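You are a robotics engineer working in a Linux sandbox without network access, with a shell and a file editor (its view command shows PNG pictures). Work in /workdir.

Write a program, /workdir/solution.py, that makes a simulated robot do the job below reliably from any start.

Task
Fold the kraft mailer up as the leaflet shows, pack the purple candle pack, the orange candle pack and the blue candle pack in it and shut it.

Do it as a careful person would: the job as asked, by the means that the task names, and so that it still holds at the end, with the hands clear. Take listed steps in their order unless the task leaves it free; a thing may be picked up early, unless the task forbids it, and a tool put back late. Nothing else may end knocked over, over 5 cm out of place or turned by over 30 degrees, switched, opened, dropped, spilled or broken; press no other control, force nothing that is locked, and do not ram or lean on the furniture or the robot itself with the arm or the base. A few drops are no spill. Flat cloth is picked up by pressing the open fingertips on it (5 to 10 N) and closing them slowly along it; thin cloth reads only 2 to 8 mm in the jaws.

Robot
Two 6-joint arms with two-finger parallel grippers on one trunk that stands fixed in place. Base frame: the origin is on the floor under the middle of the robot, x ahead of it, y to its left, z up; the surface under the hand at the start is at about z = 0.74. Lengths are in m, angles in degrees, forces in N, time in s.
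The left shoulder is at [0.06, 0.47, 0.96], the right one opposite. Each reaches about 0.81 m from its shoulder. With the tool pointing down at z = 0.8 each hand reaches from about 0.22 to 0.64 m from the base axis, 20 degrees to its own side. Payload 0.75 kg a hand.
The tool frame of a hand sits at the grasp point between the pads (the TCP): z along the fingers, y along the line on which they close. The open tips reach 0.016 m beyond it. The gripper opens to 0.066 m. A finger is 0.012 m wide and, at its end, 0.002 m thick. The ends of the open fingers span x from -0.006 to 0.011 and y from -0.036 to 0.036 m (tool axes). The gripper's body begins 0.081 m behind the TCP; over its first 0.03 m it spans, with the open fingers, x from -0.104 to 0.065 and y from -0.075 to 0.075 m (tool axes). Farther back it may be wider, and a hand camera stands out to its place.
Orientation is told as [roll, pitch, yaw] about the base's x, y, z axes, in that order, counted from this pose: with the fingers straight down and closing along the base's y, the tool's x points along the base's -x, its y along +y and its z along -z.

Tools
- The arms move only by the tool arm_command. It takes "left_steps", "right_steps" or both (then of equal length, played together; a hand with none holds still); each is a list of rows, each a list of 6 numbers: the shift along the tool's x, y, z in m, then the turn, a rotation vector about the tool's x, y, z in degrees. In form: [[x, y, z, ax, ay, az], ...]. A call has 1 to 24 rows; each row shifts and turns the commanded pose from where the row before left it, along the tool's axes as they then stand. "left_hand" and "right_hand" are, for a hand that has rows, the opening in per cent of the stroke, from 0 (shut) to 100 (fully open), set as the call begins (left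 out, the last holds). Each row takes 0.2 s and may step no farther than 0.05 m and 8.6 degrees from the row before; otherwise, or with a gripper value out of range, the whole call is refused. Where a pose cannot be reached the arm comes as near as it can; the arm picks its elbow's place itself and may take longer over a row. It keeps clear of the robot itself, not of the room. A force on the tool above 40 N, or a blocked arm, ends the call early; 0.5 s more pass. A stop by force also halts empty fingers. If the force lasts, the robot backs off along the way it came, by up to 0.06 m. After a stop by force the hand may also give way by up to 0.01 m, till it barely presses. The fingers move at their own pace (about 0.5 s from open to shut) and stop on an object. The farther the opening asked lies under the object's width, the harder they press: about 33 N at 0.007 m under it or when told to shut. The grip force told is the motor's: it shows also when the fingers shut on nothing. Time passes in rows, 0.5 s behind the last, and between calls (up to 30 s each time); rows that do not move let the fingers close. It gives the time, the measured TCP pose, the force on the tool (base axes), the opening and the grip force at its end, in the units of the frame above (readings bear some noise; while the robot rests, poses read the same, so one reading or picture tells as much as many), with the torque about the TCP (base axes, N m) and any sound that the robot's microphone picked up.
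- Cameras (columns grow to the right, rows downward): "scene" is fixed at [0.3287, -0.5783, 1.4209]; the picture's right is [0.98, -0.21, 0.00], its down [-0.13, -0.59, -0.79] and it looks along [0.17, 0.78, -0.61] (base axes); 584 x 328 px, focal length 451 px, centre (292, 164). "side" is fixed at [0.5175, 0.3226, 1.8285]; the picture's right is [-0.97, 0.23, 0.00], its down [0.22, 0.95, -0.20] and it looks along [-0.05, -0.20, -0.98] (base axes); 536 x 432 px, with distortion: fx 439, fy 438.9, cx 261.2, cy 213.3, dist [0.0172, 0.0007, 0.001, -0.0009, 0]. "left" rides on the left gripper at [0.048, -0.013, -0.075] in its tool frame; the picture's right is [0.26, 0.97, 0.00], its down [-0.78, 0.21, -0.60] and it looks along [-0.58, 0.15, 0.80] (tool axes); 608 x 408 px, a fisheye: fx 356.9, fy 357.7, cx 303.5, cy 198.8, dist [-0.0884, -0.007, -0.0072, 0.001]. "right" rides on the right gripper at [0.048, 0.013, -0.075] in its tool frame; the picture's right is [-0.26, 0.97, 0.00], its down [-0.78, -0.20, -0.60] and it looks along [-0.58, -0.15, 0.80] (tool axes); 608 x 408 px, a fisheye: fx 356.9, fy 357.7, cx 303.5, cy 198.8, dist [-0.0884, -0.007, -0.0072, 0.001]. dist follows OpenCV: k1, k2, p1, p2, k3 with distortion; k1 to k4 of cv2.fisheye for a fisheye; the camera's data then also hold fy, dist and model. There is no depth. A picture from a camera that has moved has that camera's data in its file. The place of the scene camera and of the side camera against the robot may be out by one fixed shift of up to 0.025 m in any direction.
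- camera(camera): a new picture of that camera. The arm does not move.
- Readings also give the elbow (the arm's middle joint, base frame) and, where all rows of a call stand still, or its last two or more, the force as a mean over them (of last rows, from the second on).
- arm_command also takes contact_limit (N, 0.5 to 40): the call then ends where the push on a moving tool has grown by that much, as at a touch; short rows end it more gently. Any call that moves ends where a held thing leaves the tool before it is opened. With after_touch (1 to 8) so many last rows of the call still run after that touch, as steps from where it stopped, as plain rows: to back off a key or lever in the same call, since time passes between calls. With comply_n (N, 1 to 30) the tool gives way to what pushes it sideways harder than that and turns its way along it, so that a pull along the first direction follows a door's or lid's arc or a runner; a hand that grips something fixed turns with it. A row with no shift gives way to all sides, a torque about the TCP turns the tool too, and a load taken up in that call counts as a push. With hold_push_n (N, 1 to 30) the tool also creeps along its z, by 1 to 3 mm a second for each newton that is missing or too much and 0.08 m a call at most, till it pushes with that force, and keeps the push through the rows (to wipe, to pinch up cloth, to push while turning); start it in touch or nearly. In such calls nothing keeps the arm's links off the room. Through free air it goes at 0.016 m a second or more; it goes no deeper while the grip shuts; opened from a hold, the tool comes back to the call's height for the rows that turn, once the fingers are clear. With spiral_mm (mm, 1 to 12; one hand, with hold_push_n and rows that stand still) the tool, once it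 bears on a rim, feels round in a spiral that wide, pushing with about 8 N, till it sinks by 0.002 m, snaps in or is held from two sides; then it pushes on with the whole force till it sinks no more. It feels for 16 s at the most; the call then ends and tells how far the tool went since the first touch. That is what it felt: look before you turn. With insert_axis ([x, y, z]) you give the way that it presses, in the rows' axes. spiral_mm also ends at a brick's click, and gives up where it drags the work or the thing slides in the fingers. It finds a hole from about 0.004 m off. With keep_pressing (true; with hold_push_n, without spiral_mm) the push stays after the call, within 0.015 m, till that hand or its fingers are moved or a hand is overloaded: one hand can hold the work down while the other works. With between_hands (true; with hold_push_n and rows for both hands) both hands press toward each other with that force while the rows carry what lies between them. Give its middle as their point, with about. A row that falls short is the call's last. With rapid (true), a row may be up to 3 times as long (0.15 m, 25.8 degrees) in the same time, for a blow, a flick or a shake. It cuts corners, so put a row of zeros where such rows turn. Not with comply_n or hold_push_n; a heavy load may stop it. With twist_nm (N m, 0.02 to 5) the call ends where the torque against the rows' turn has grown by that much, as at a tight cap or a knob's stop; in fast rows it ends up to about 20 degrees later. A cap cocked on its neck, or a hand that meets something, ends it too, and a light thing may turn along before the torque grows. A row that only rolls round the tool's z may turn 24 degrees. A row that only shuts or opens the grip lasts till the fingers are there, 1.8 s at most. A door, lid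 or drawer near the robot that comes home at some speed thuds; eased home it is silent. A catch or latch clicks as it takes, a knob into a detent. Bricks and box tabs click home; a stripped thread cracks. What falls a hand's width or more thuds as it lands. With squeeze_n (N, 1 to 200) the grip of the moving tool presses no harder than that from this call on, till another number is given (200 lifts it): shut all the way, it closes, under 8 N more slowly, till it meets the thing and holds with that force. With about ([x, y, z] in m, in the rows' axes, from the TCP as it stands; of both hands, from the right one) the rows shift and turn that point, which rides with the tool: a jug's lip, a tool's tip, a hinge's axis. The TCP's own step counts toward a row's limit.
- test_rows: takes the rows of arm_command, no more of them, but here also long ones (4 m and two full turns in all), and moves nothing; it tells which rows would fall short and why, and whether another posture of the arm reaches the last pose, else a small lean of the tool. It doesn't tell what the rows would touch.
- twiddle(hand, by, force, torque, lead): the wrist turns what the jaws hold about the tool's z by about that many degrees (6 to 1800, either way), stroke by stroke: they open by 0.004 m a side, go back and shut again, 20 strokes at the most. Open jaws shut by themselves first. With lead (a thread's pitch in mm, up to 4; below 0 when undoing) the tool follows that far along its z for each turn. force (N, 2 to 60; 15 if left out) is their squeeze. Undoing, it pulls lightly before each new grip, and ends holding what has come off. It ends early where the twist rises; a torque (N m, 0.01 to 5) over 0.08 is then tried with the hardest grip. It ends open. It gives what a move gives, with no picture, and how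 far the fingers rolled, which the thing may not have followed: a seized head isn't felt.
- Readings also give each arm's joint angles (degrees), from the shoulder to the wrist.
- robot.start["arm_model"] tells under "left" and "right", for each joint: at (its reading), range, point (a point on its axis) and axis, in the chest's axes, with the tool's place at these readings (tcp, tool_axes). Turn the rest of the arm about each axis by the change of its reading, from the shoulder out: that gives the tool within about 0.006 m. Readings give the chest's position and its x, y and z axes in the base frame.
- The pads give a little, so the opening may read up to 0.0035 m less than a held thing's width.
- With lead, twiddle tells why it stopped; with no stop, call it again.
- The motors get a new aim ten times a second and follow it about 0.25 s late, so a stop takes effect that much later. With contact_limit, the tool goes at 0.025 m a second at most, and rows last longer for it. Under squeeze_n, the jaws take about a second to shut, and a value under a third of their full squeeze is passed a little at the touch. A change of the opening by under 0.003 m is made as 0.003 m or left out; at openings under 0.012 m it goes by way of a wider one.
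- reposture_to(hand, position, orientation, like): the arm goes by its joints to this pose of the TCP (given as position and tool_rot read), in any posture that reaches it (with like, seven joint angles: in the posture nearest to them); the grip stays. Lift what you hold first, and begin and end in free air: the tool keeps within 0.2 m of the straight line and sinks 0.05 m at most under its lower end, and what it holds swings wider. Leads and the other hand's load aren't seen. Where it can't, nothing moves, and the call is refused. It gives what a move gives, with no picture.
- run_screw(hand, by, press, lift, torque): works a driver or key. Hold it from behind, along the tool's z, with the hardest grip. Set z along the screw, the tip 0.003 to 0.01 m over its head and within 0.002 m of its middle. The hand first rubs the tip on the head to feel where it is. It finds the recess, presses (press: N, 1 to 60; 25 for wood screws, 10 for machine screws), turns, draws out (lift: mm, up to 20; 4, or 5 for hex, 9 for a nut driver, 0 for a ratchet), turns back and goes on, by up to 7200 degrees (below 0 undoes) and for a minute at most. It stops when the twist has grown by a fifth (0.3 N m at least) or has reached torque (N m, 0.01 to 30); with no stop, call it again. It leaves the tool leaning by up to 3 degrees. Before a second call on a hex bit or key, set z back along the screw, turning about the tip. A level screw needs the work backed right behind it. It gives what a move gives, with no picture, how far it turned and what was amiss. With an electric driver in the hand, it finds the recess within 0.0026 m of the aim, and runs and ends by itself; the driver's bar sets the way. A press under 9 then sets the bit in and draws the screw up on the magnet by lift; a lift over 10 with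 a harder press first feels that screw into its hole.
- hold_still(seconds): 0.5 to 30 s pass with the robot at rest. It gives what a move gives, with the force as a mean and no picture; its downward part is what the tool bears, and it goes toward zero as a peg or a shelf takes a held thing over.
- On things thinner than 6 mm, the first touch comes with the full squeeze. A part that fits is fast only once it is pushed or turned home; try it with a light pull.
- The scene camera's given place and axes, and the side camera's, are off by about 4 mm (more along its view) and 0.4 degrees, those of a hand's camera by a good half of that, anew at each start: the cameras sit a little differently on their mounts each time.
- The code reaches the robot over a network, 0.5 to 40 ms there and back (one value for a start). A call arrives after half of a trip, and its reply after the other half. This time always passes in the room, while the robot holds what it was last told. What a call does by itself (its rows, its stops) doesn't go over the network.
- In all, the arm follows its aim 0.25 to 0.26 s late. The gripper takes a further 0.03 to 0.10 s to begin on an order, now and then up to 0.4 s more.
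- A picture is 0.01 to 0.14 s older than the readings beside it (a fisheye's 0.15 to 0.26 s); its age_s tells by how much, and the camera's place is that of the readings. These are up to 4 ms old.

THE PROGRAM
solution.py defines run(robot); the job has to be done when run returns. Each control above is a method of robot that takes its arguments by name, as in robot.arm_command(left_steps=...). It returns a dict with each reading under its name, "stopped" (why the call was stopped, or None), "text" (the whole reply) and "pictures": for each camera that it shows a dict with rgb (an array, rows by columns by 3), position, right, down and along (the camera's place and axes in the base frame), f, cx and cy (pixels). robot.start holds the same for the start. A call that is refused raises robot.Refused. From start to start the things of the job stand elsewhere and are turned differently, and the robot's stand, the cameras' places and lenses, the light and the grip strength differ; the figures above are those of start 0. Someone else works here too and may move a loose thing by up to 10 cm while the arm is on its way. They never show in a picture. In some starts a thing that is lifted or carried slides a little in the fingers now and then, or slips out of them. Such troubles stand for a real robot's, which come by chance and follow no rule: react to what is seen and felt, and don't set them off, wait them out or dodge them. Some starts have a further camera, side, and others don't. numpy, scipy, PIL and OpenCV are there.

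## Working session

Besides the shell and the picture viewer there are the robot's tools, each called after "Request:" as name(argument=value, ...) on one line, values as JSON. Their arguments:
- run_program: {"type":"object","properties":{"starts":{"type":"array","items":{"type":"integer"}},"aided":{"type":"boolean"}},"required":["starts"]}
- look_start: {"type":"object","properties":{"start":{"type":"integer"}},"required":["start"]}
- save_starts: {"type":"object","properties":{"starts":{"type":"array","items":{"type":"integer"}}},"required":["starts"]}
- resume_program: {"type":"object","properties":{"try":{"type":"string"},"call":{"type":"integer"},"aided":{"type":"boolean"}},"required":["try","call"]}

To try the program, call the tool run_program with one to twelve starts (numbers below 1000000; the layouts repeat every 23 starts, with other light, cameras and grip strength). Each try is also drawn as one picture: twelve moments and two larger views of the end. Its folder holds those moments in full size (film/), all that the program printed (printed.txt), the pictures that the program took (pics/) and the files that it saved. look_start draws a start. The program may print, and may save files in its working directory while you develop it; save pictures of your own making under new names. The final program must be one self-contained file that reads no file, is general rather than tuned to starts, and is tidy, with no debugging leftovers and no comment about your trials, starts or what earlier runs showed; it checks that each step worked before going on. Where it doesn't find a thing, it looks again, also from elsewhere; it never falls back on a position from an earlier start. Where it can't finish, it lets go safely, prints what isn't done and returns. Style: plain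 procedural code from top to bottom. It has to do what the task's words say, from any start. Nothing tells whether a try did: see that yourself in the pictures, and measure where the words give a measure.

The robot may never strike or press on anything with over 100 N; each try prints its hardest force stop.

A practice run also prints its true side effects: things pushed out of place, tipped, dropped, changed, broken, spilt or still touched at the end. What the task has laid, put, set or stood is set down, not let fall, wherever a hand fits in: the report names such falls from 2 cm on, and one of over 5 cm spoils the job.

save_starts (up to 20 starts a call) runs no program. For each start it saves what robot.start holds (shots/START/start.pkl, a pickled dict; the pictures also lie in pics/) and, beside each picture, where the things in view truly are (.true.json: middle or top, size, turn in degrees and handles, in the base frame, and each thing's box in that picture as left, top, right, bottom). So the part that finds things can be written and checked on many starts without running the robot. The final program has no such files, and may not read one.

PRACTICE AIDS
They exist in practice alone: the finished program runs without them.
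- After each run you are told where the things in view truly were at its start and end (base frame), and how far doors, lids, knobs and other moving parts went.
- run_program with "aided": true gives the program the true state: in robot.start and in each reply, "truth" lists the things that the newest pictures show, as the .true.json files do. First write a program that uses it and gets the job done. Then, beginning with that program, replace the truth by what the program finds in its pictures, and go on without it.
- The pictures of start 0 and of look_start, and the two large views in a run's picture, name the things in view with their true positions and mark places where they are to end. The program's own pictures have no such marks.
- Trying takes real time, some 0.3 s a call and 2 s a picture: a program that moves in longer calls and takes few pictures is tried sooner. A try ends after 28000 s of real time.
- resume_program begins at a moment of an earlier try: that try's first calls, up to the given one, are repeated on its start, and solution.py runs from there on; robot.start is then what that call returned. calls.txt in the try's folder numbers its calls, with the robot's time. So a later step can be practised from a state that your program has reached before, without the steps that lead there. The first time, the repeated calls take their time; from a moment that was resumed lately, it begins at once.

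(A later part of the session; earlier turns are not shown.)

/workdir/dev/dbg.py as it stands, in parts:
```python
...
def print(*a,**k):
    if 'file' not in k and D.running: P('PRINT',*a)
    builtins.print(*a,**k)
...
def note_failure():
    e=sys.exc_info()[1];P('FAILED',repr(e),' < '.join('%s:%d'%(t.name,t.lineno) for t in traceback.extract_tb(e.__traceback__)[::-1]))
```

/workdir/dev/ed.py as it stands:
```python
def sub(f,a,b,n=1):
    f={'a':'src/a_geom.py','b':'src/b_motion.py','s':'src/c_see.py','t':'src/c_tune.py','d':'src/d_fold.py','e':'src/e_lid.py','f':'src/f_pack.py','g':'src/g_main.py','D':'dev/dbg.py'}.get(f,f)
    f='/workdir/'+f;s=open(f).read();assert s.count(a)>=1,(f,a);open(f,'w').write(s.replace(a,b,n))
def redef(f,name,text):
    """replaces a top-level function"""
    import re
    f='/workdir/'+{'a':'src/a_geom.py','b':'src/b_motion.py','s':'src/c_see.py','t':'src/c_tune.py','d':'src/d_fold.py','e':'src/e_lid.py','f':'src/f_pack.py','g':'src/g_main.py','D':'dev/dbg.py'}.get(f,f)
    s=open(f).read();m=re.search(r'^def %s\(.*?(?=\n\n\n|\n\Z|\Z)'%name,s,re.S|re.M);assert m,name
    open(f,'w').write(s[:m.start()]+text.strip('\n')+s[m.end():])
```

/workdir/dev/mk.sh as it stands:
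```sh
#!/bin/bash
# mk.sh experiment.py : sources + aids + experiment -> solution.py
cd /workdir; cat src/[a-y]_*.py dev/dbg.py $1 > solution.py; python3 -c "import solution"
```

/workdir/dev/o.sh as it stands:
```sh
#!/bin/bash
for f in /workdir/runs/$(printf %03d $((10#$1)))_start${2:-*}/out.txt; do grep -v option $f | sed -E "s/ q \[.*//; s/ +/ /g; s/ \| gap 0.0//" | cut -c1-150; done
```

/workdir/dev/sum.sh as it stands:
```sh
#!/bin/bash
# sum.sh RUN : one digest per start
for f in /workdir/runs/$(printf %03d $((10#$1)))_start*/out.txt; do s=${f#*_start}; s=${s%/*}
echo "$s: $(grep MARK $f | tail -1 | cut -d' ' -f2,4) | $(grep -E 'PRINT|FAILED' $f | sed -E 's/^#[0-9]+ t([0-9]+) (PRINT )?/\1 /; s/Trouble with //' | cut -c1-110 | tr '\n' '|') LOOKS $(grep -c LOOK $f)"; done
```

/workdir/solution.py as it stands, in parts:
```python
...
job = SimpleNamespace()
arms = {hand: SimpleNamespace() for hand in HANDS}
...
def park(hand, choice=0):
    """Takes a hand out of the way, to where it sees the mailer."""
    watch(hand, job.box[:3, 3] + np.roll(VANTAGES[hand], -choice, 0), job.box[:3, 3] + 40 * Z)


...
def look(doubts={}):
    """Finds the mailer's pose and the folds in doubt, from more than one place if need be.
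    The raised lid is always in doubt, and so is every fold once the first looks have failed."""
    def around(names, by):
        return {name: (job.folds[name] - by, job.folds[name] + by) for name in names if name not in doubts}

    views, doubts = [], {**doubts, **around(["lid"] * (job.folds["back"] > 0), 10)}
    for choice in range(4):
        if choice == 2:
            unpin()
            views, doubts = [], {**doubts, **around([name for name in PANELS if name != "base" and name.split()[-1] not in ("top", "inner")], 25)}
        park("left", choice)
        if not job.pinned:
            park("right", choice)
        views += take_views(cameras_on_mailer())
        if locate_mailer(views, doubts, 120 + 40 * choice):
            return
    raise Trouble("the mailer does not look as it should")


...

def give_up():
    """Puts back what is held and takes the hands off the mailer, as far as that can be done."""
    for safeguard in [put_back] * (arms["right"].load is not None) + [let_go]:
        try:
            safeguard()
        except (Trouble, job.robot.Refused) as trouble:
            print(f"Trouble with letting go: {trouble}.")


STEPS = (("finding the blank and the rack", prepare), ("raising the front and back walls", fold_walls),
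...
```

```bash
cd /workdir; cat src/e_lid.py src/f_pack.py; cat dev/ed.py; cat dev/d.sh; cat dev/e32.py
```

```text
# ---------------------------------------------------------------- the lid

def twist_flap(flap, bend, options):
    """Slides the fingers over a flap of the lid from its free edge and turns it about its fold."""
    now = job.folds[flap]
    hinge, outward = PANELS[flap][1:3]

    def plan(along_fold, slant, side):
        place = hinge + 11 * outward + along_fold * (Y if flap == WING else X)
        grasp = aim(place, spin(Z, -slant if flap == WING else slant) @ -outward, side * Z)

        def at(angle, gap, back=0):
            pose = backed(panel_frame(flap, {**job.folds, flap: angle}) @ grasp, back)
            return stage(pose, gap, folds={flap: angle}, touch=() if back > 50 else (flap, "lid"))

        left_at = rest_of(bend) + 4
        return ([at(now, 36, 75), at(now, 36)] + [at(angle, 8) for angle in np.linspace(now, bend + 8, 6)]
                + [at(angle, 8) for angle in np.linspace(bend, left_at, 3)] + [at(left_at, 36, 75)])

    stages = choose("left", options, plan)
    play("left", stages[1:2], 12)
    play("left", stages[2:8], 12)
    wait(4)
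    say("twisted", "left")
    play("left", stages[8:], 15)
    job.folds[flap] = rest_of(bend)


def pinch_wing(bend=166):
    """Sweeps the wing round with one finger and pinches it against the lid, so that it springs back to just over square."""
    now = job.folds[WING]

    def plan(slant, side):
        def at(x, height, gap, angle):
            along = (cos(slant), -sin(slant), 0)
            pose = aim((x - WING_HINGE, 180, height - gap / 2), along, side * Z)
            return stage(panel_frame("lid", job.folds) @ pose, gap, folds={WING: max(angle, now)}, touch=(WING, "lid"))

        def sweeping(angle, radius=42):
            return at(-radius * cos(angle) - 2 * sin(angle), radius * sin(angle), 58, angle)

        near = sweeping(now - 20)
        pinched = CARD + 30 * np.tan(np.radians(180 - bend))
        return ([stage(backed(near.pose, 45), 58), near] + [sweeping(angle) for angle in np.linspace(now - 10, 90, 5)]
                + [at(30, 41, 58, 126), at(30, 41, 44, 126), at(30, pinched - CARD / 2, pinched, bend), at(30, 41, 50, 126), at(-45, 45, 50, 95)])

    stages = choose("left", product((15, 25, 35), (1, -1)), plan)
    play("left", stages[1:8], 12)
    play("left", stages[8:9], 12)
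    play("left", stages[9:10], 4)
    wait(4)
    say("pinched", "left")
    play("left", stages[10:11], 4)
    play("left", stages[11:], 12)
    job.folds[WING] = 96


def stop_front():
    """Sets the right fingertips against the front wall, so that the mailer cannot slide away from under the lid."""
    def plan(x, tilt, toward, roll):
        spot = fingertip((x, 2 - WALL_HINGE, 32), tilt, toward, roll, -Y)
        near = shift(y=-16) @ spot
        return [stage(backed(near, 45)), stage(near)] + [stage(spot, folds=folds, touch=("front",)) for folds in ({}, {"lid": 60, "tuck": 110})]

    stages = choose("right", product((-8, 8, 20), (50, 44, 56), (-35, -45), (270, 0)), plan)
    job.pinned, arms["right"].clamping = True, False
    play("right", stages[1:2], 12)
    play("right", stages[2:3], 4)
    say("stop", "right")


def shut_lid(tucked=115):
    """Folds the tuck flap in with one finger and the lid down with the other till the flap is inside, and presses the lid home."""
    lid, now = job.folds["lid"], job.folds["tuck"]

    def plan(x, lean, side):
        def at(angle, tuck, on_tuck, push, gap=None, finger=0, tilt=None):
            folds = {**job.folds, "lid": angle, "tuck": tuck}
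            behind = apply(panel_frame("lid", folds), (x, TUCK_HINGE - 46, -CARD / 2))
            ahead = apply(panel_frame("tuck", folds), (x, TUCK_HINGE + on_tuck, -CARD / 2))
            across = unit(ahead - behind) if tilt is None else np.array([0, -cos(tilt), sin(tilt)])
            gap = np.linalg.norm(ahead - behind) if gap is None else gap
            middle = ((behind + ahead) / 2, ahead - across * gap / 2, behind + across * gap / 2)[finger]
            pose = aim(middle, spin(across, lean) @ np.cross(across, -X), side * across)
            force = push * np.clip((angle - lid) / 20, 0, 1) * np.array([0, -0.7 * cos(angle), -1])
            return stage(pose, gap, force, {"lid": angle, "tuck": max(tuck, now)}, ("lid", "tuck"))

        def sweeping(angle, tuck):
            angle = max(angle, lid)
            clear_of_lid = 180 - job.folds["back"] - angle - np.degrees(np.arcsin((44 * sin(tuck) + 2) / OPEN))
            return at(angle, tuck, 44, 4, OPEN, 1, min(42, clear_of_lid))

        sweep = [sweeping(0, now - 15), sweeping(6, now + 10), sweeping(12, max(82, now + 15))]
        carry = [at(max(lid + 0.15 * angle, angle), tuck, on_tuck, push) for angle, tuck, on_tuck, push in (
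            (18, 98, 44, 5), (25, 110, 42, 6), (33, tucked, 39, 7), (42, tucked, 36, 7), (51, tucked, 33, 8),
            (59, tucked, 31, 8), (65, tucked - 3, 29, 8), (71, 106, 26, 8))]
        home = [at(angle, 100, 0, 8, gap, -1, tilt) for angle, gap, tilt in ((73, 52, -8), (77, 58, 10), (83, 58, 16), (90, 58, 12))]
        return [stage(backed(sweep[0].pose, 45), OPEN)] + sweep + carry + home

    stages = choose("left", product((-22, -32), (35, 45, 25), (1, -1)), plan)
    play("left", stages[1:4], 8)
    brace(4 * Y)
    play("left", stages[4:7], 6)
    allfolds("swept 33")
    play("left", stages[7:10], 6)
    allfolds("carried 59")
    play("left", stages[10:12], 6)
    allfolds("carried 71")
    play("left", stages[12:], 6)
    brace(0 * Y)
    press("left", 15)
    allfolds("home")
    if pose_of("left")[2, 3] - goal_of("left")[2, 3] > 3:
        press("left", 26)
        allfolds("harder")
    withdraw("left", 60, 15)
    job.folds.update({"lid": 90, "tuck": 90})
    unpin()


# ---------------------------------------------------------------- packing
# A pack's frame has the origin in its middle, y across its thickness, and z up as it stands in the rack.

PACK = np.array([80.0, 17, 75])
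PACK_POINTS = np.array(list(product(np.linspace(-0.5, 0.5, 12), (-0.5, 0.5), np.linspace(-0.5, 0.5, 12)))) * PACK
PACK_GRASP = aim((-8, 0, 15), (sin(16), 0, -cos(16)), -Y)
PACK_SQUEEZE = 14
PACK_FEET = (-46, -34, -34)


def leaning_pack(layer, tilt):
    """A pack that stands on its edge on the packs below it, tilted toward where it is to lie."""
    upright = frame((0, 0, PACK[2] / 2), spin(Z, 90))
    return shift(PACK_FEET[layer], 8, CARD + PACK[1] * layer) @ turn(Y, tilt) @ shift(x=-PACK[1] / 2) @ upright


def way_to_lay(layer, tilt):
    """The stages by which a pack is stood in the mailer, let down on one finger, and left."""
    down = leaning_pack(layer, tilt) @ PACK_GRASP
    over = shift(0, -12, 78 - 17 * layer) @ leaning_pack(layer, tilt + 8) @ PACK_GRASP
    away = shift(14, 0, -4) @ down
    return [stage(over, PACK[1]), stage(shift(y=8) @ over, PACK[1]), stage(shift(z=12) @ down, PACK[1]), stage(down, PACK[1], (0, 0, -3)),
            stage(down, 60), stage(away, 60), stage(shift(0, 0, 25) @ away, 60), stage(shift(0, 6, -20) @ over, 60)]


def take_pack(slot):
    """Lifts the pack out of a slot of the rack.  Tells whether there was one."""
    mailer = apply(job.box, mailer_points(job.folds))
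    for _ in range(3):
        pack = job.rack @ shift(0, slot, 47)
        ways = [[shift(z=60) @ grasp, grasp, shift(z=70) @ grasp] for grasp in (pack @ PACK_GRASP, pack @ HALF_TURN @ PACK_GRASP)]
        way = max(ways, key=lambda poses: min(best_posture("right", poses, (False,))[0], *(hand_clearance(pose, 44, mailer) for pose in poses)))
        note_option("pack", min(hand_clearance(pose, 44, mailer) for pose in way), best_posture("right", way, (False,))[0])
        reach("right", way, 44, (False,))
        if rack_still_there():
            break
        find_rack()
    move("right", way[1:2], 12)
    settle("right")
    found = grip("right", 0, PACK_SQUEEZE) > PACK[1] / 2
    say("gripped", "right")
    reposture("right", joints("right"))
    move("right", way[2:], 12)
    say("lifted", "right")
    if found:
        arms["right"].load, job.way_to_slot = apply(invert(PACK_GRASP), PACK_POINTS), way
        check_hold()
    return found


def check_hold():
    if gap_of("right") < PACK[1] / 2:
        arms["right"].load = None
        raise Trouble("a pack has slipped out of the fingers")


def put_back():
    """Stands the pack in the hand in its slot again."""
    reach("right", job.way_to_slot[::-1], 0, (False,))
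    move("right", job.way_to_slot[1:2], 6)
    arms["right"].load = None
    grip("right", 44)
    move("right", job.way_to_slot[:1])


def lay_pack(layer):
    stages = choose("right", product((layer,), (36, 32, 28)), way_to_lay)
    check_hold()
    snap("right", "over")
    move("right", [in_room(at.pose) for at in stages[1:3]], 12)
    move("right", [in_room(stages[3].pose)], 4, pushes=[stages[3].push])
    say("stood", "right")
    snap("right", "stood")
    check_hold()
    arms["right"].load = None
    job.laid += 1
    for gap in (26, 36, 48, 60):
        grip("right", gap)
    snap("right", "opened")
    play("right", stages[5:6], 4)
    play("right", stages[6:], 12)


def feel_packs(x, force):
    """Feels with the left fingertips how many packs high it is at a place in the mailer, after pressing there with a force (N)."""
    def plan(tilt, toward, roll):
        return [stage(fingertip((x, 0, z), tilt, toward, roll), touch=("base",)) for z in (125, *range(18 + 17 * job.laid, 4, -5))]

    stages = choose("left", product((16, 22), (250, 230), (270, 90)), plan)
    for at in stages[1:]:
        play("left", [at], 10)
        if pose_of("left")[2, 3] - goal_of("left")[2, 3] > 4.5:
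            break
    if force:
        press("left", force)
    say("felt", "left")
    height = pose_of("left")[2, 3] - TABLE - CARD
    play("left", stages[:1], 20)
    return round(height / PACK[1])
def sub(f,a,b,n=1):
    f={'a':'src/a_geom.py','b':'src/b_motion.py','s':'src/c_see.py','t':'src/c_tune.py','d':'src/d_fold.py','e':'src/e_lid.py','f':'src/f_pack.py','g':'src/g_main.py','D':'dev/dbg.py'}.get(f,f)
    f='/workdir/'+f;s=open(f).read();assert s.count(a)>=1,(f,a);open(f,'w').write(s.replace(a,b,n))
def redef(f,name,text):
    """replaces a top-level function"""
    import re
    f='/workdir/'+{'a':'src/a_geom.py','b':'src/b_motion.py','s':'src/c_see.py','t':'src/c_tune.py','d':'src/d_fold.py','e':'src/e_lid.py','f':'src/f_pack.py','g':'src/g_main.py','D':'dev/dbg.py'}.get(f,f)
    s=open(f).read();m=re.search(r'^def %s\(.*?(?=\n\n\n|\n\Z|\Z)'%name,s,re.S|re.M);assert m,name
    open(f,'w').write(s[:m.start()]+text.strip('\n')+s[m.end():])
#!/bin/bash
# d.sh "start seed" ... : dry runs, two at a time, with a digest
export OMP_NUM_THREADS=1 OPENBLAS_NUM_THREADS=1; cd /workdir
printf '%s\n' "$@" | xargs -P2 -I{} sh -c 'python3 dev/dry.py {} > "/tmp/dry/{}.txt" 2>&1'
for a in "$@"; do echo "== $a: $(grep -c drag_blank "/tmp/dry/$a.txt") drags; $(grep 'room pack' "/tmp/dry/$a.txt" | cut -d' ' -f8- | tr '\n' ';') $(tail -2 "/tmp/dry/$a.txt" | head -1)"; grep -E "PRINT|FAILED|Error" "/tmp/dry/$a.txt" | uniq -f2 | cut -c1-170; done

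def run(robot):
    launch(robot);guarded(do_job)
```

```bash
cd /workdir; grep -n "def note_failure" -A4 dev/dbg.py; python3 - <<'E'
import sys;sys.path.insert(0,'dev')
from ed import *
sub('t','["lid"] * (job.folds["back"] > 0)','["lid"] if job.folds["back"] else []')
redef('g','give_up','''
def give_up():
    """Puts back what is held and takes the hands off the mailer, as far as that can be done."""
    for safeguard in [put_back] * (arms["right"].load is not None) + [let_go, lambda: park("left"), lambda: park("right")]:
        try:
            safeguard()
        except Exception as trouble:
            print(f"Trouble with letting go: {trouble}.")
''')
sub('g','''        except (Trouble, job.robot.Refused) as trouble:
            note_failure()''','''        except Exception as trouble:
            note_failure()''')
E
dev/mk.sh dev/e32.py; python3 -m pyflakes solution.py 2>/dev/null | grep -v redefinition | head
```

```text
199:def note_failure():
200-    e=sys.exc_info()[1];P('FAILED',repr(e),' < '.join('%s:%d'%(t.name,t.lineno) for t in traceback.extract_tb(e.__traceback__)[::-1]))
```

Request:
run_program(starts=[7,0,2,3], aided=true)

```text
start 7: the program ran to its end; ended at 725 s after 459 calls; force stops 0; side effects: none; picture: runs/090_start7/film.png
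truly, at the start (base frame, m): kraft mailer middle [0.334, 0.185, 0.741], turned -109.0 degrees; candle pack middle [0.306, -0.174, 0.787], turned -79.0 degrees; kraft mailer inside top [0.337, 0.184, 0.743], turned -109.0 degrees; candle pack middle [0.369, -0.162, 0.787], turned -79.0 degrees; candle pack middle [0.432, -0.149, 0.787], turned -79.0 degrees; order rack middle [0.369, -0.162, 0.756], turned -79.0 degrees; kraft mailer right outer wall middle [0.29, 0.056, 0.741], turned to -0.0 degrees (shut 90.0, open 0.0); kraft mailer right back ear middle [0.374, 0.041, 0.741], turned to 0.0 degrees (shut 90.0, open 0.0); kraft mailer back wall middle [0.416, 0.157, 0.741], turned to -0.0 degrees (shut 90.0, open 0.0); kraft mailer right inner wall middle [0.267, -0.011, 0.741], turned to 0.0 degrees (shut 90.0, open 0.0); kraft mailer right wall top middle [0.278, 0.022, 0.741], turned to 0.0 degrees (shut 90.0, open 0.0); kraft mailer right front ear middle [0.213, 0.095, 0.741], turned to -0.0 degrees (shut 90.0, open 0.0); kraft mailer front wall middle [0.252, 0.213, 0.741], turned to -0.0 degrees (shut 90.0, open 0.0); kraft mailer right lid wing middle [0.459, 0.02, 0.741], turned to 0.0 degrees (shut 90.0, open 0.0); kraft mailer lid middle [0.496, 0.13, 0.741], turned to -0.0 degrees (shut 90.0, open 0.0); kraft mailer left back ear middle [0.454, 0.275, 0.741], turned to 0.0 degrees (shut 90.0, open 0.0)
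truly, at the end (base frame, m): kraft mailer middle [0.383, 0.24, 0.741], turned -93.0 degrees; candle pack middle [0.306, -0.174, 0.787], turned -79.0 degrees; kraft mailer inside top [0.387, 0.24, 0.743], turned -93.0 degrees; candle pack middle [0.369, -0.162, 0.787], turned -79.0 degrees; candle pack middle [0.432, -0.149, 0.787], turned -79.0 degrees; kraft mailer left lid wing middle [0.44, 0.352, 0.859], turned to 12.2 degrees (shut 90.0, open 0.0); kraft mailer tuck flap middle [0.439, 0.237, 0.94], turned to 0.2 degrees (shut 90.0, open 0.0); kraft mailer right lid wing middle [0.432, 0.121, 0.859], turned to 0.2 degrees (shut 90.0, open 0.0); kraft mailer lid middle [0.438, 0.237, 0.859], turned to 0.7 degrees (shut 90.0, open 0.0); kraft mailer left front ear middle [0.333, 0.367, 0.773], turned to -3.7 degrees (shut 90.0, open 0.0); kraft mailer left back ear middle [0.419, 0.335, 0.773], turned to 96.0 degrees (shut 90.0, open 0.0); kraft mailer right front ear middle [0.316, 0.12, 0.772], turned to -11.2 degrees (shut 90.0, open 0.0); kraft mailer right inner wall middle [0.371, 0.033, 0.743], turned to 0.6 degrees (shut 90.0, open 0.0); kraft mailer left outer wall middle [0.39, 0.376, 0.741], turned to -0.0 degrees (shut 90.0, open 0.0); kraft mailer left wall top middle [0.392, 0.411, 0.742], turned to 1.1 degrees (shut 90.0, open 0.0); kraft mailer right back ear middle [0.438, 0.114, 0.772], turned to -17.8 degrees (shut 90.0, open 0.0)
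truly, parts that move: kraft mailer right outer wall turns from 90 (shut) to 0 (open) degrees: -0 at the start, -3 to 0.9 on the way, 0 at the end; kraft mailer right back ear turns from 90 (shut) to 0 (open) degrees: 0 at the start, -38.2 to 0.2 on the way, -17.8 at the end; kraft mailer back wall turns from 90 (shut) to 0 (open) degrees: -0 at the start, -0 to 150.8 on the way, 88.9 at the end; kraft mailer right inner wall turns from 90 (shut) to 0 (open) degrees: 0 at the start, 0 to 1.5 on the way, 0.6 at the end; kraft mailer right wall top turns from 90 (shut) to 0 (open) degrees: 0 at the start, -0.6 to 1.5 on the way, 1.1 at the end; kraft mailer right front ear turns from 90 (shut) to 0 (open) degrees: -0 at the start, -26.3 to -0 on the way, -11.2 at the end; kraft mailer front wall turns from 90 (shut) to 0 (open) degrees: -0 at the start, -0 to 147.6 on the way, 87.5 at the end; kraft mailer right lid wing turns from 90 (shut) to 0 (open) degrees: 0 at the start, 0 to 0.2 on the way, 0.2 at the end
Trouble with folding in a front ear: the left hand finds no room to work.
Trouble with folding in a front ear: the left hand finds no room to work.
Trouble with folding in a front ear: the left hand finds no room to work.
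Stopped, because folding in a front ear did not work. Not done: folding the ears and sides in, folding the right wing, packing the candle packs, folding the left wing and the tuck flap, shutting the lid.

start 0: the program ran to its end; ended at 1908 s after 1373 calls; force stops 0; side effects: none; picture: runs/090_start0/film.png
truly, at the start (base frame, m): kraft mailer middle [0.428, 0.267, 0.741], turned -56.0 degrees; candle pack middle [0.304, -0.091, 0.787], turned -89.0 degrees; kraft mailer inside top [0.431, 0.269, 0.743], turned -56.0 degrees; candle pack middle [0.368, -0.09, 0.787], turned -89.0 degrees; candle pack middle [0.432, -0.089, 0.787], turned -89.0 degrees; kraft mailer front wall middle [0.356, 0.218, 0.741], turned to 0.0 degrees (shut 90.0, open 0.0); kraft mailer left front ear middle [0.288, 0.322, 0.741], turned to -0.0 degrees (shut 90.0, open 0.0); kraft mailer right front ear middle [0.427, 0.117, 0.741], turned to -0.0 degrees (shut 90.0, open 0.0); kraft mailer left outer wall middle [0.352, 0.379, 0.741], turned to -0.0 degrees (shut 90.0, open 0.0); kraft mailer right outer wall middle [0.504, 0.154, 0.741], turned to -0.0 degrees (shut 90.0, open 0.0); kraft mailer back wall middle [0.5, 0.315, 0.741], turned to -0.0 degrees (shut 90.0, open 0.0); kraft mailer left wall top middle [0.332, 0.409, 0.741], turned to 0.0 degrees (shut 90.0, open 0.0); order rack middle [0.368, -0.09, 0.756], turned -89.0 degrees; kraft mailer right wall top middle [0.524, 0.124, 0.741], turned to 0.0 degrees (shut 90.0, open 0.0); kraft mailer left back ear middle [0.429, 0.417, 0.741], turned to 0.0 degrees (shut 90.0, open 0.0); kraft mailer right back ear middle [0.568, 0.212, 0.741], turned to 0.0 degrees (shut 90.0, open 0.0)
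truly, at the end (base frame, m): kraft mailer middle [0.48, 0.2, 0.741], turned -54.0 degrees; candle pack middle [0.468, 0.228, 0.751], turned -150.0 degrees; kraft mailer inside top [0.483, 0.203, 0.743], turned -54.0 degrees; candle pack middle [0.467, 0.232, 0.768], turned -149.0 degrees; candle pack middle [0.47, 0.23, 0.784], turned -147.0 degrees; kraft mailer left lid wing middle [0.424, 0.27, 0.816], turned to 96.2 degrees (shut 90.0, open 0.0); kraft mailer left wall top middle [0.421, 0.281, 0.807], turned to 87.3 degrees (shut 90.0, open 0.0); kraft mailer lid middle [0.488, 0.206, 0.836], turned to 54.8 degrees (shut 90.0, open 0.0); kraft mailer tuck flap middle [0.433, 0.166, 0.88], turned to 2.5 degrees (shut 90.0, open 0.0); kraft mailer left outer wall middle [0.419, 0.284, 0.774], turned to 89.6 degrees (shut 90.0, open 0.0); kraft mailer left inner wall middle [0.423, 0.278, 0.775], turned to 92.0 degrees (shut 90.0, open 0.0); kraft mailer right lid wing middle [0.529, 0.126, 0.816], turned to 96.1 degrees (shut 90.0, open 0.0); kraft mailer right wall top middle [0.539, 0.119, 0.806], turned to 91.8 degrees (shut 90.0, open 0.0); kraft mailer back wall middle [0.523, 0.232, 0.774], turned to 91.1 degrees (shut 90.0, open 0.0); order rack middle [0.368, -0.09, 0.756], turned -89.0 degrees; kraft mailer right outer wall middle [0.541, 0.117, 0.774], turned to 89.6 degrees (shut 90.0, open 0.0)
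truly, parts that move: kraft mailer front wall turns from 90 (shut) to 0 (open) degrees: 0 at the start, 0 to 147.6 on the way, 90.5 at the end; kraft mailer left front ear turns from 90 (shut) to 0 (open) degrees: -0 at the start, -27.8 to 172 on the way, 89.5 at the end; kraft mailer right front ear turns from 90 (shut) to 0 (open) degrees: -0 at the start, -26.7 to 172 on the way, 89.5 at the end; kraft mailer left outer wall turns from 90 (shut) to 0 (open) degrees: -0 at the start, -0 to 90.8 on the way, 89.6 at the end; kraft mailer right outer wall turns from 90 (shut) to 0 (open) degrees: -0 at the start, -0 to 90.7 on the way, 89.6 at the end; kraft mailer back wall turns from 90 (shut) to 0 (open) degrees: -0 at the start, -0 to 148.7 on the way, 91.1 at the end; kraft mailer left wall top turns from 90 (shut) to 0 (open) degrees: 0 at the start, 0 to 98.1 on the way, 87.3 at the end; kraft mailer right wall top turns from 90 (shut) to 0 (open) degrees: 0 at the start, 0 to 99.1 on the way, 91.8 at the end
Stopped, because shutting the lid did not work. Not done: shutting the lid.

start 2: the program ran to its end; ended at 1673 s after 1175 calls; force stops 0; side effects: none; picture: runs/090_start2/film.png
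truly, at the start (base frame, m): kraft mailer middle [0.355, 0.121, 0.741], turned -125.0 degrees; candle pack middle [0.317, -0.311, 0.787], turned -90.0 degrees; kraft mailer inside top [0.358, 0.119, 0.743], turned -125.0 degrees; candle pack middle [0.381, -0.311, 0.787], turned -90.0 degrees; candle pack middle [0.445, -0.311, 0.787], turned -90.0 degrees; order rack middle [0.381, -0.311, 0.756], turned -90.0 degrees; kraft mailer right outer wall middle [0.278, 0.009, 0.741], turned to -0.0 degrees (shut 90.0, open 0.0); kraft mailer right front ear middle [0.215, 0.067, 0.741], turned to -0.0 degrees (shut 90.0, open 0.0); kraft mailer right wall top middle [0.257, -0.021, 0.741], turned to -0.0 degrees (shut 90.0, open 0.0); kraft mailer front wall middle [0.284, 0.17, 0.741], turned to 0.0 degrees (shut 90.0, open 0.0); kraft mailer right back ear middle [0.355, -0.029, 0.741], turned to 0.0 degrees (shut 90.0, open 0.0); kraft mailer right inner wall middle [0.237, -0.05, 0.741], turned to 0.0 degrees (shut 90.0, open 0.0); kraft mailer back wall middle [0.426, 0.072, 0.741], turned to -0.0 degrees (shut 90.0, open 0.0); kraft mailer right lid wing middle [0.43, -0.072, 0.741], turned to 0.0 degrees (shut 90.0, open 0.0); red t-shirt middle [0.67, -0.457, 0.767], its own corners (two of the hem, then the upper outer ends) [[0.644, -0.534, 0.745], [0.567, -0.38, 0.745], [0.695, -0.393, 0.745], [0.683, -0.478, 0.745]], the middle of its top edge [0.697, -0.39, 0.746], 19% lying open; kraft mailer left front ear middle [0.355, 0.271, 0.741], turned to -0.0 degrees (shut 90.0, open 0.0)
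truly, at the end (base frame, m): kraft mailer middle [0.468, 0.173, 0.741], turned -81.0 degrees; candle pack middle [0.461, 0.206, 0.751], turned 6.0 degrees; candle pack middle [0.461, 0.223, 0.768], turned -176.0 degrees; candle pack middle [0.456, 0.224, 0.784], turned -173.0 degrees; kraft mailer left lid wing middle [0.453, 0.264, 0.827], turned to 89.0 degrees (shut 90.0, open 0.0); kraft mailer tuck flap middle [0.425, 0.166, 0.898], turned to 8.6 degrees (shut 90.0, open 0.0); kraft mailer left wall top middle [0.453, 0.272, 0.807], turned to 88.8 degrees (shut 90.0, open 0.0); kraft mailer lid middle [0.485, 0.175, 0.844], turned to 43.8 degrees (shut 90.0, open 0.0); kraft mailer right lid wing middle [0.482, 0.083, 0.827], turned to 94.0 degrees (shut 90.0, open 0.0); kraft mailer left outer wall middle [0.452, 0.275, 0.774], turned to 89.6 degrees (shut 90.0, open 0.0); kraft mailer left inner wall middle [0.453, 0.268, 0.775], turned to 90.6 degrees (shut 90.0, open 0.0); kraft mailer right wall top middle [0.484, 0.074, 0.807], turned to 90.1 degrees (shut 90.0, open 0.0); kraft mailer right outer wall middle [0.485, 0.07, 0.774], turned to 89.6 degrees (shut 90.0, open 0.0); kraft mailer right inner wall middle [0.484, 0.077, 0.775], turned to 89.2 degrees (shut 90.0, open 0.0); kraft mailer front wall middle [0.415, 0.164, 0.774], turned to 90.4 degrees (shut 90.0, open 0.0); kraft mailer back wall middle [0.521, 0.181, 0.774], turned to 90.7 degrees (shut 90.0, open 0.0)
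truly, parts that move: kraft mailer right outer wall turns from 90 (shut) to 0 (open) degrees: -0 at the start, -4.9 to 90.6 on the way, 89.6 at the end; kraft mailer right front ear turns from 90 (shut) to 0 (open) degrees: -0 at the start, -26.5 to 172 on the way, 89.5 at the end; kraft mailer right wall top turns from 90 (shut) to 0 (open) degrees: -0 at the start, -0.2 to 99 on the way, 90.1 at the end; kraft mailer front wall turns from 90 (shut) to 0 (open) degrees: 0 at the start, -0.1 to 147.5 on the way, 90.4 at the end; kraft mailer right back ear turns from 90 (shut) to 0 (open) degrees: 0 at the start, -38.3 to 172 on the way, 89.5 at the end; kraft mailer right inner wall turns from 90 (shut) to 0 (open) degrees: 0 at the start, 0 to 112.4 on the way, 89.2 at the end; kraft mailer back wall turns from 90 (shut) to 0 (open) degrees: -0 at the start, -0 to 150.8 on the way, 90.7 at the end; kraft mailer right lid wing turns from 90 (shut) to 0 (open) degrees: 0 at the start, 0 to 164.7 on the way, 94 at the end
The mailer is folded, packed and shut.

start 3: the program ran to its end; ended at 1783 s after 1297 calls; force stops 0; side effects: none; picture: runs/090_start3/film.png
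truly, at the start (base frame, m): kraft mailer middle [0.362, 0.038, 0.741], turned -51.0 degrees; candle pack middle [0.321, -0.263, 0.787], turned -179.0 degrees; kraft mailer inside top [0.365, 0.041, 0.743], turned -51.0 degrees; candle pack middle [0.322, -0.327, 0.787], turned -179.0 degrees; candle pack middle [0.324, -0.391, 0.787], turned -179.0 degrees; kraft mailer front wall middle [0.295, -0.016, 0.741], turned to 0.0 degrees (shut 90.0, open 0.0); order rack middle [0.322, -0.327, 0.756], turned -179.0 degrees; kraft mailer left front ear middle [0.218, 0.08, 0.741], turned to -0.0 degrees (shut 90.0, open 0.0); kraft mailer right front ear middle [0.374, -0.112, 0.741], turned to -0.0 degrees (shut 90.0, open 0.0); kraft mailer left outer wall middle [0.277, 0.144, 0.741], turned to -0.0 degrees (shut 90.0, open 0.0); red t-shirt middle [0.67, -0.457, 0.767], its own corners (two of the hem, then the upper outer ends) [[0.644, -0.534, 0.745], [0.567, -0.38, 0.745], [0.695, -0.393, 0.745], [0.683, -0.478, 0.745]], the middle of its top edge [0.697, -0.39, 0.746], 19% lying open; kraft mailer right outer wall middle [0.448, -0.067, 0.741], turned to -0.0 degrees (shut 90.0, open 0.0); kraft mailer back wall middle [0.43, 0.093, 0.741], turned to -0.0 degrees (shut 90.0, open 0.0); kraft mailer left wall top middle [0.254, 0.171, 0.741], turned to -0.0 degrees (shut 90.0, open 0.0); plastic tray middle [0.65, -0.47, 0.758], turned -90.0 degrees; kraft mailer left back ear middle [0.35, 0.188, 0.741], turned to 0.0 degrees (shut 90.0, open 0.0)
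truly, at the end (base frame, m): kraft mailer middle [0.443, 0.226, 0.741], turned -38.0 degrees; candle pack middle [0.422, 0.249, 0.784], turned 40.0 degrees; candle pack middle [0.421, 0.25, 0.768], turned 39.0 degrees; candle pack middle [0.415, 0.251, 0.751], turned 40.0 degrees; kraft mailer tuck flap middle [0.407, 0.181, 0.883], turned to -4.7 degrees (shut 90.0, open 0.0); kraft mailer left lid wing middle [0.37, 0.278, 0.816], turned to 95.6 degrees (shut 90.0, open 0.0); kraft mailer lid middle [0.448, 0.233, 0.836], turned to 55.0 degrees (shut 90.0, open 0.0); kraft mailer left wall top middle [0.364, 0.288, 0.806], turned to 90.7 degrees (shut 90.0, open 0.0); kraft mailer left inner wall middle [0.367, 0.285, 0.774], turned to 88.6 degrees (shut 90.0, open 0.0); kraft mailer left outer wall middle [0.361, 0.29, 0.774], turned to 89.6 degrees (shut 90.0, open 0.0); kraft mailer back wall middle [0.476, 0.267, 0.774], turned to 91.2 degrees (shut 90.0, open 0.0); kraft mailer right lid wing middle [0.511, 0.166, 0.816], turned to 94.4 degrees (shut 90.0, open 0.0); kraft mailer right wall top middle [0.521, 0.164, 0.806], turned to 91.1 degrees (shut 90.0, open 0.0); kraft mailer front wall middle [0.409, 0.183, 0.774], turned to 90.6 degrees (shut 90.0, open 0.0); kraft mailer right outer wall middle [0.524, 0.162, 0.774], turned to 89.6 degrees (shut 90.0, open 0.0); order rack middle [0.322, -0.328, 0.756], turned -179.0 degrees
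truly, parts that move: kraft mailer front wall turns from 90 (shut) to 0 (open) degrees: 0 at the start, -0.2 to 147.6 on the way, 90.6 at the end; kraft mailer left front ear turns from 90 (shut) to 0 (open) degrees: -0 at the start, -27.5 to 172 on the way, 89.5 at the end; kraft mailer right front ear turns from 90 (shut) to 0 (open) degrees: -0 at the start, -26.6 to 172 on the way, 89.5 at the end; kraft mailer left outer wall turns from 90 (shut) to 0 (open) degrees: -0 at the start, -0 to 90.6 on the way, 89.6 at the end; kraft mailer right outer wall turns from 90 (shut) to 0 (open) degrees: -0 at the start, -0.5 to 90.6 on the way, 89.6 at the end; kraft mailer back wall turns from 90 (shut) to 0 (open) degrees: -0 at the start, -0 to 141.7 on the way, 91.2 at the end; kraft mailer left wall top turns from 90 (shut) to 0 (open) degrees: -0 at the start, -0 to 99 on the way, 90.7 at the end; kraft mailer left back ear turns from 90 (shut) to 0 (open) degrees: 0 at the start, -40.6 to 163.3 on the way, 89.5 at the end
Trouble with taking a candle pack to the mailer: a pack has slipped out of the fingers.
Stopped, because shutting the lid did not work. Not done: shutting the lid.
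```

```bash
cd /workdir; dev/sum.sh 90 | cut -c1-400; for s in 0 2 3; do echo == $s; dev/o.sh 90 $s | awk '/MARK wing2/{f=1} f' | cut -c1-220; done
```

```text
0: t1680 tuck | 1822 [129] LOOK FAILED (430 178 -84) d(0 0 0) E(-34 -8 -6) 496 0.64 li=90/55 tu=90/7 2s|1902 FAILED Trouble('shutting the lid did not work') achieve:1934 < shut_mailer:2143 < do_job:2163|1908 Stopped, because shutting the lid did not work. Not done: shutting the lid.| LOOKS 30
2: t1540 tuck | 1673 The mailer is folded, packed and shut.| LOOKS 28
3: t1591 tuck | 1200 taking a candle pack to the mailer: a pack has slipped out of the fingers.|1779 FAILED Trouble('shutting the lid did not work') achieve:1934 < shut_mailer:2143 < do_job:2163|1783 Stopped, because shutting the lid did not work. Not done: shutting the lid.| LOOKS 30
7: t588 walls | 649 folding in a front ear: the left hand finds no room to work.|678 folding in a front ear: the left hand finds no room to work.|706 folding in a front ear: the left hand finds no room to work.|721 FAILED Trouble('folding in a front ear did not work') achieve:1934 < fold_side:2044 < fold_sides:2125 < do|725 Stopped, because folding in a front ear did not work. Not done: folding th
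== 0
#1150 t1634 MARK wing2
#1158 t1651 [112] look (403 161 -95) d(-2 -0 -0) E(1 2 0) 324 0.95 
#1162 t1666 twisted l -10 49 175 | err 0 -2 4 | F -1 -4 3 | gap 8.6
#1163 t1666 !! arm_command stopped in row 3 (left hand): the held thing left the tool; the commanded pose is now the measured one ['stopped in row 3 (
#1174 t1680 [113] LOOK (403 159 -95) d(2 1 0) E(0 -0 0) 468 0.92 li=0/1 tu=49/49 1s
#1174 t1680 MARK tuck
#1186 t1695 [114] look (403 161 -95) d(-2 0 -0) E(1 0 0) 770 0.89 
#1188 t1698 stop r 19 -58 34 | err -1 -2 2 | F 12 -3 4
#1197 t1711 [115] look (405 160 -95) d(1 2 0) E(2 1 0) 439 0.91 
#1202 t1720 !! arm_command stopped in row 3 (left hand): the held thing left the tool; the commanded pose is now the measured one ['stopped in row 3 (
#1206 t1726 swept 33 l -20 -7 121 | err 2 -9 -1 | F 2 5 3 | gap 48.4
#1208 t1726 [116] ~ (416 156 -91) ba=91 fr=90 li=42 tu=99 Lwi=96 Rwi=96
#1211 t1730 carried 59 l -22 -21 97 | err 0 -4 0 | F 2 6 2 | gap 45.8
#1213 t1730 [117] ~ (419 160 -89) ba=91 fr=91 li=63 tu=98 Lwi=96 Rwi=96
#1215 t1732 carried 71 l -21 -21 89 | err 1 2 5 | F 0 3 14 | gap 50.2
#1217 t1732 [118] ~ (423 159 -87) ba=91 fr=91 li=68 tu=91 Lwi=96 Rwi=96
#1221 t1740 home l -26 -20 87 | err -4 12 11 | F -2 6 17 | gap 57.8
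#1223 t1740 [119] ~ (427 165 -84) ba=90 fr=91 li=80 tu=60 Lwi=96 Rwi=96
#1226 t1743 harder l -30 -22 79 | err -8 10 3 | F 1 10 26 | gap 58.0
#1228 t1743 [120] ~ (428 171 -85) ba=91 fr=91 li=87 tu=36 Lwi=96 Rwi=96
#1241 t1758 [121] LOOK (430 178 -84) d(-20 23 11) E(1 1 0) 506 0.98 li=48/48 tu=61/58 2s
#1250 t1769 [122] look (430 178 -84) d(1 0 0) E(1 0 0) 561 0.96 
#1252 t1773 stop r 19 -58 32 | err -1 -2 -0 | F 8 -5 5
#1260 t1782 [123] look (430 178 -84) d(-0 -0 0) E(0 1 0) 327 0.98 
#1265 t1790 swept 33 l -18 -18 105 | err 4 -4 5 | F -2 -5 6 | gap 48.4
#1267 t1790 [124] ~ (470 169 -81) TILT4 ba=90 fr=91 li=67 tu=47 Lwi=96 Rwi=96
#1270 t1793 carried 59 l -22 -19 98 | err 0 -3 1 | F 2 3 8 | gap 46.2
#1272 t1793 [125] ~ (473 171 -80) TILT6 ba=91 fr=91 li=74 tu=32 Lwi=96 Rwi=96
#1274 t1795 carried 71 l -26 -23 83 | err -4 0 -1 | F -2 3 11 | gap 49.0
#1276 t1795 [126] ~ (477 173 -78) TILT14 ba=91 fr=91 li=88 tu=16 Lwi=96 Rwi=96
#1281 t1803 home l -23 -32 79 | err -1 0 3 | F -2 -1 13 | gap 58.2
#1283 t1803 [127] ~ (473 181 -76) TILT2 ba=91 fr=91 li=88 tu=-15 Lwi=96 Rwi=96
#1286 t1806 harder l -23 -33 77 | err -1 -1 1 | F 2 3 24 | gap 58.3
#1288 t1806 [128] ~ (471 181 -77) ba=91 fr=91 li=88 tu=-14 Lwi=96 Rwi=96
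#1300 t1822 [129] LOOK FAILED (430 178 -84) d(0 0 0) E(-34 -8 -6) 496 0.64 li=90/55 tu=90/7 2s
#1309 t1832 [130] LOOK (465 187 -77) d(-6 36 6) E(2 1 1) 815 0.78 li=55/55 tu=82/7 5s
#1318 t1852 [131] look (467 188 -77) d(0 2 0) E(1 1 -0) 378 0.75 tu*=82/9 
#1320 t1856 stop r -10 -59 34 | err -2 -2 2 | F 9 -5 6
#1326 t1860 [132] look (474 190 -73) d(-0 7 4) E(1 1 0) 282 0.83 tu*=82/10 
#1332 t1864 [133] look (475 189 -72) d(0 1 1) E(1 1 1) 280 0.82 tu*=82/9 
#1337 t1872 swept 33 l -21 -18 97 | err 1 -1 5 | F -1 -2 3 | gap 48.2
#1339 t1872 [134] ~ (498 192 -62) ba=91 fr=90 li=80 tu=-6 Lwi=96 Rwi=96
#1342 t1874 carried 59 l -23 -18 91 | err -1 0 0 | F -3 -2 4 | gap 44.8
#1344 t1874 [135] ~ (498 192 -62) ba=91 fr=90 li=81 tu=-10 Lwi=96 Rwi=96
#1346 t1877 carried 71 l -25 -26 82 | err -3 -2 -2 | F 1 3 7 | gap 47.4
#1348 t1877 [136] ~ (491 195 -59) ba=91 fr=90 li=87 tu=-28 Lwi=96 Rwi=96
#1354 t1886 home l -28 -31 75 | err -6 1 -1 | F 1 1 14 | gap 58.2
#1356 t1886 [137] ~ (482 200 -54) ba=91 fr=90 li=88 tu=-30 Lwi=96 Rwi=96
#1369 t1902 [138] LOOK (477 205 -53) d(-14 6 19) E(1 2 1) 589 0.90 li=56/55 tu=31/2 3s
#1369 t1902 FAILED Trouble('shutting the lid did not work') achieve:1934 < shut_mailer:2143 < do_job:2163
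#1373 t1908 PRINT Stopped, because shutting the lid did not work. Not done: shutting the lid.
#1373 t1908 real 2755
== 2
#1029 t1494 MARK wing2
#1037 t1512 [100] look (405 161 -96) d(-3 3 -1) E(2 3 -1) 475 0.93 
#1039 t1514 !! arm_command stopped in row 12 (left hand): the held thing left the tool; the commanded pose is now the measured one ['stopped in row 12
#1044 t1530 twisted l -8 50 175 | err 2 -2 4 | F -1 -4 6 | gap 7.6
#1052 t1540 [101] LOOK (402 158 -95) d(3 -2 1) E(-1 1 0) 597 0.98 li=-0/-1 tu=49 2s
#1052 t1540 MARK tuck
#1064 t1554 [102] look (402 157 -95) d(1 0 0) E(-0 -0 0) 809 0.95 
#1066 t1558 stop r 19 -58 33 | err -1 -3 1 | F 13 -3 4
#1075 t1571 [103] look (404 159 -95) d(-2 1 -0) E(1 3 -0) 566 0.98 
#1080 t1581 swept 33 l -20 -6 120 | err 2 -8 -2 | F 1 7 4 | gap 47.9
#1082 t1581 [104] ~ (406 150 -93) ba=91 fr=91 li=41 tu=107 Lwi=94 Rwi=94
#1084 t1583 !! arm_command stopped in row 2 (left hand): the held thing left the tool; the commanded pose is now the measured one ['stopped in row 2 (
#1089 t1589 carried 59 l -22 -20 97 | err 0 -4 -0 | F 0 7 5 | gap 44.9
#1091 t1589 [105] ~ (414 152 -90) fr=91 li=64 tu=95 Lwi=94 Rwi=94
#1093 t1591 carried 71 l -22 -21 90 | err 0 2 6 | F 1 6 12 | gap 49.7
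#1095 t1591 [106] ~ (419 153 -88) fr=91 li=68 tu=86 Lwi=94 Rwi=94
#1101 t1600 home l -28 -23 81 | err -6 9 5 | F 1 8 13 | gap 58.9
#1103 t1600 [107] ~ (427 163 -85) ba=91 fr=91 li=86 tu=36 Lwi=94 Rwi=94
#1105 t1602 harder l -29 -23 79 | err -7 9 3 | F -1 3 25 | gap 58.7
#1107 t1602 [108] ~ (427 163 -85) ba=91 fr=91 li=87 tu=32 Lwi=94 Rwi=94
#1120 t1617 [109] LOOK (432 172 -85) d(-15 26 10) E(-0 1 0) 540 0.98 li=49/49 tu=61/59 2s
#1129 t1628 [110] look (431 173 -85) d(-0 -1 -0) E(-1 1 0) 695 0.97 
#1131 t1631 stop r -8 -58 33 | err -0 -3 1 | F 10 -6 7
#1137 t1636 [111] look (431 174 -84) d(-1 -0 0) E(-2 1 1) 371 0.97 
#1142 t1645 swept 33 l -19 -18 106 | err 3 -4 7 | F -3 -4 7 | gap 49.0
#1144 t1645 [112] ~ (468 164 -80) TILT4 ba=90 fr=91 li=68 tu=46 Lwi=94 Rwi=94
#1147 t1648 carried 59 l -20 -17 101 | err 2 -1 4 | F -0 -1 9 | gap 46.8
#1149 t1648 [113] ~ (473 166 -80) TILT5 ba=90 fr=91 li=73 tu=33 Lwi=94 Rwi=94
#1151 t1650 carried 71 l -23 -23 86 | err -1 -0 2 | F -2 3 11 | gap 49.0
#1153 t1650 [114] ~ (476 165 -78) TILT15 ba=91 fr=91 li=88 tu=14 Lwi=94 Rwi=94
#1158 t1658 home l -23 -33 81 | err -1 -1 5 | F -0 1 15 | gap 58.5
#1160 t1658 [115] ~ (472 168 -80) TILT2 ba=91 fr=90 li=88 tu=-13 Lwi=89 Rwi=94
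#1162 t1660 harder l -23 -34 79 | err -1 -1 3 | F 0 -2 23 | gap 58.7
#1164 t1660 [116] ~ (471 169 -81) ba=91 fr=90 li=88 tu=-13 Lwi=89 Rwi=94
#1175 t1673 [117] LOOK (472 179 -81) d(-1 42 4) E(0 0 0) 645 0.79 li=86/44 tu=90/9 2s
#1175 t1673 PRINT The mailer is folded, packed and shut.
#1175 t1673 real 2440
== 3
#1100 t1545 MARK wing2
#1107 t1558 [108] look (400 160 -95) d(-1 -1 0) E(0 3 -1) 369 0.97 
#1109 t1561 !! arm_command stopped in row 14 (left hand): the held thing left the tool; the commanded pose is now the measured one ['stopped in row 14
#1113 t1568 !! arm_command stopped in row 22 (left hand): the held thing left the tool; the commanded pose is now the measured one ['stopped in row 22
#1117 t1581 twisted l -9 47 174 | err 1 -2 4 | F -1 -5 6 | gap 7.9
#1125 t1591 [109] LOOK (401 158 -95) d(2 2 -0) E(1 2 -1) 480 0.97 li=2/1 tu=49/50 2s
#1125 t1591 MARK tuck
#1137 t1605 [110] look (402 157 -94) d(1 1 0) E(1 1 -0) 714 0.95 
#1139 t1609 stop r 20 -60 33 | err 0 -4 1 | F 13 -4 3
#1148 t1621 [111] look (401 158 -94) d(-1 -1 0) E(-1 2 -0) 431 1.00 
#1153 t1632 swept 33 l -20 -6 121 | err 2 -8 -2 | F 2 8 3 | gap 49.2
#1155 t1632 [112] ~ (410 158 -91) ba=91 fr=91 li=44 tu=94 Lwi=96 Rwi=94
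#1158 t1636 carried 59 l -25 -19 94 | err -3 -3 -3 | F 1 8 1 | gap 46.5
#1160 t1636 [113] ~ (422 166 -82) ba=91 fr=91 li=67 tu=82 Lwi=96 Rwi=94
#1162 t1638 carried 71 l -24 -21 88 | err -2 2 4 | F -0 5 14 | gap 47.5
#1164 t1638 [114] ~ (424 166 -81) ba=91 fr=91 li=72 tu=76 Lwi=96 Rwi=94
#1169 t1646 home l -31 -22 80 | err -9 10 4 | F -2 8 14 | gap 58.4
#1171 t1646 [115] ~ (433 179 -77) ba=91 fr=91 li=87 tu=30 Lwi=96 Rwi=94
#1174 t1648 harder l -31 -23 80 | err -9 10 4 | F -2 2 25 | gap 58.4
#1176 t1648 [116] ~ (433 179 -77) ba=91 fr=91 li=87 tu=30 Lwi=96
#1189 t1663 [117] LOOK (436 181 -77) d(-25 33 17) E(2 2 0) 676 0.98 li=42/42 tu=49/46 2s
#1196 t1672 [118] look (437 180 -77) d(1 0 0) E(2 1 0) 620 0.97 
#1198 t1675 stop r 8 -59 32 | err -0 -3 -0 | F 12 -11 3
#1204 t1681 [119] look (436 182 -77) d(-2 -1 0) E(-1 2 -1) 404 0.98 
#1209 t1690 swept 33 l -18 -12 115 | err 4 -3 8 | F 0 -1 7 | gap 48.2
#1211 t1690 [120] ~ (465 196 -64) TILT2 fr=91 li=66 tu=35 Lwi=96 Rwi=94
#1214 t1693 carried 59 l -21 -20 99 | err 1 -4 2 | F 3 5 4 | gap 45.2
#1216 t1693 [121] ~ (473 199 -61) TILT7 ba=91 fr=91 li=82 tu=2 Lwi=96 Rwi=94
#1218 t1695 carried 71 l -21 -19 92 | err 1 4 9 | F -1 4 15 | gap 48.2
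#1220 t1695 [122] ~ (473 199 -61) TILT8 ba=91 fr=91 li=88 tu=-11 Lwi=96 Rwi=94
#1226 t1704 home l -24 -31 79 | err -2 1 3 | F 1 2 13 | gap 57.8
#1228 t1704 [123] ~ (450 217 -53) ba=91 fr=91 li=88 tu=-26 Lwi=96 Rwi=94
#1230 t1706 harder l -24 -31 79 | err -2 1 3 | F 2 2 24 | gap 57.8
#1232 t1706 [124] ~ (450 217 -53) ba=91 fr=91 li=88 tu=-25 Lwi=96 Rwi=94
#1243 t1718 [125] LOOK (451 217 -54) d(-30 23 23) E(1 1 -1) 565 0.80 li=56/55 tu=31/-1 2s
#1250 t1728 [126] look (451 217 -53) d(0 1 0) E(2 2 -0) 597 0.83 tu*=31/-1 
#1252 t1732 stop r 19 -57 31 | err -1 -2 -1 | F 4 -14 6
#1260 t1742 [127] look (451 219 -53) d(-2 0 1) E(-2 1 -1) 312 0.83 tu*=31/-1 
#1265 t1752 swept 33 l -20 -20 96 | err 2 -2 5 | F 1 -2 6 | gap 48.2
#1267 t1752 [128] ~ (455 223 -49) fr=91 li=80 tu=-17 Lwi=96 Rwi=94
#1270 t1755 carried 59 l -23 -20 92 | err -1 -1 2 | F -4 -2 3 | gap 44.6
#1272 t1755 [129] ~ (455 223 -49) fr=91 li=81 tu=-19 Lwi=96 Rwi=94
#1274 t1757 carried 71 l -24 -22 85 | err -2 1 1 | F 1 3 8 | gap 47.5
#1276 t1757 [130] ~ (455 224 -48) fr=91 li=86 tu=-32 Lwi=96 Rwi=94
#1282 t1766 home l -23 -29 78 | err -1 3 2 | F -0 0 15 | gap 57.8
#1284 t1766 [131] ~ (444 225 -38) ba=91 fr=91 li=89 tu=-40 Lwi=96 Rwi=94
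#1295 t1779 [132] LOOK (447 224 -38) d(-7 0 14) E(1 1 -0) 623 0.86 li=57/55 tu=91/-5 2s
#1295 t1779 FAILED Trouble('shutting the lid did not work') achieve:1934 < shut_mailer:2143 < do_job:2163
#1297 t1783 PRINT Stopped, because shutting the lid did not work. Not done: shutting the lid.
#1297 t1783 real 2558
```

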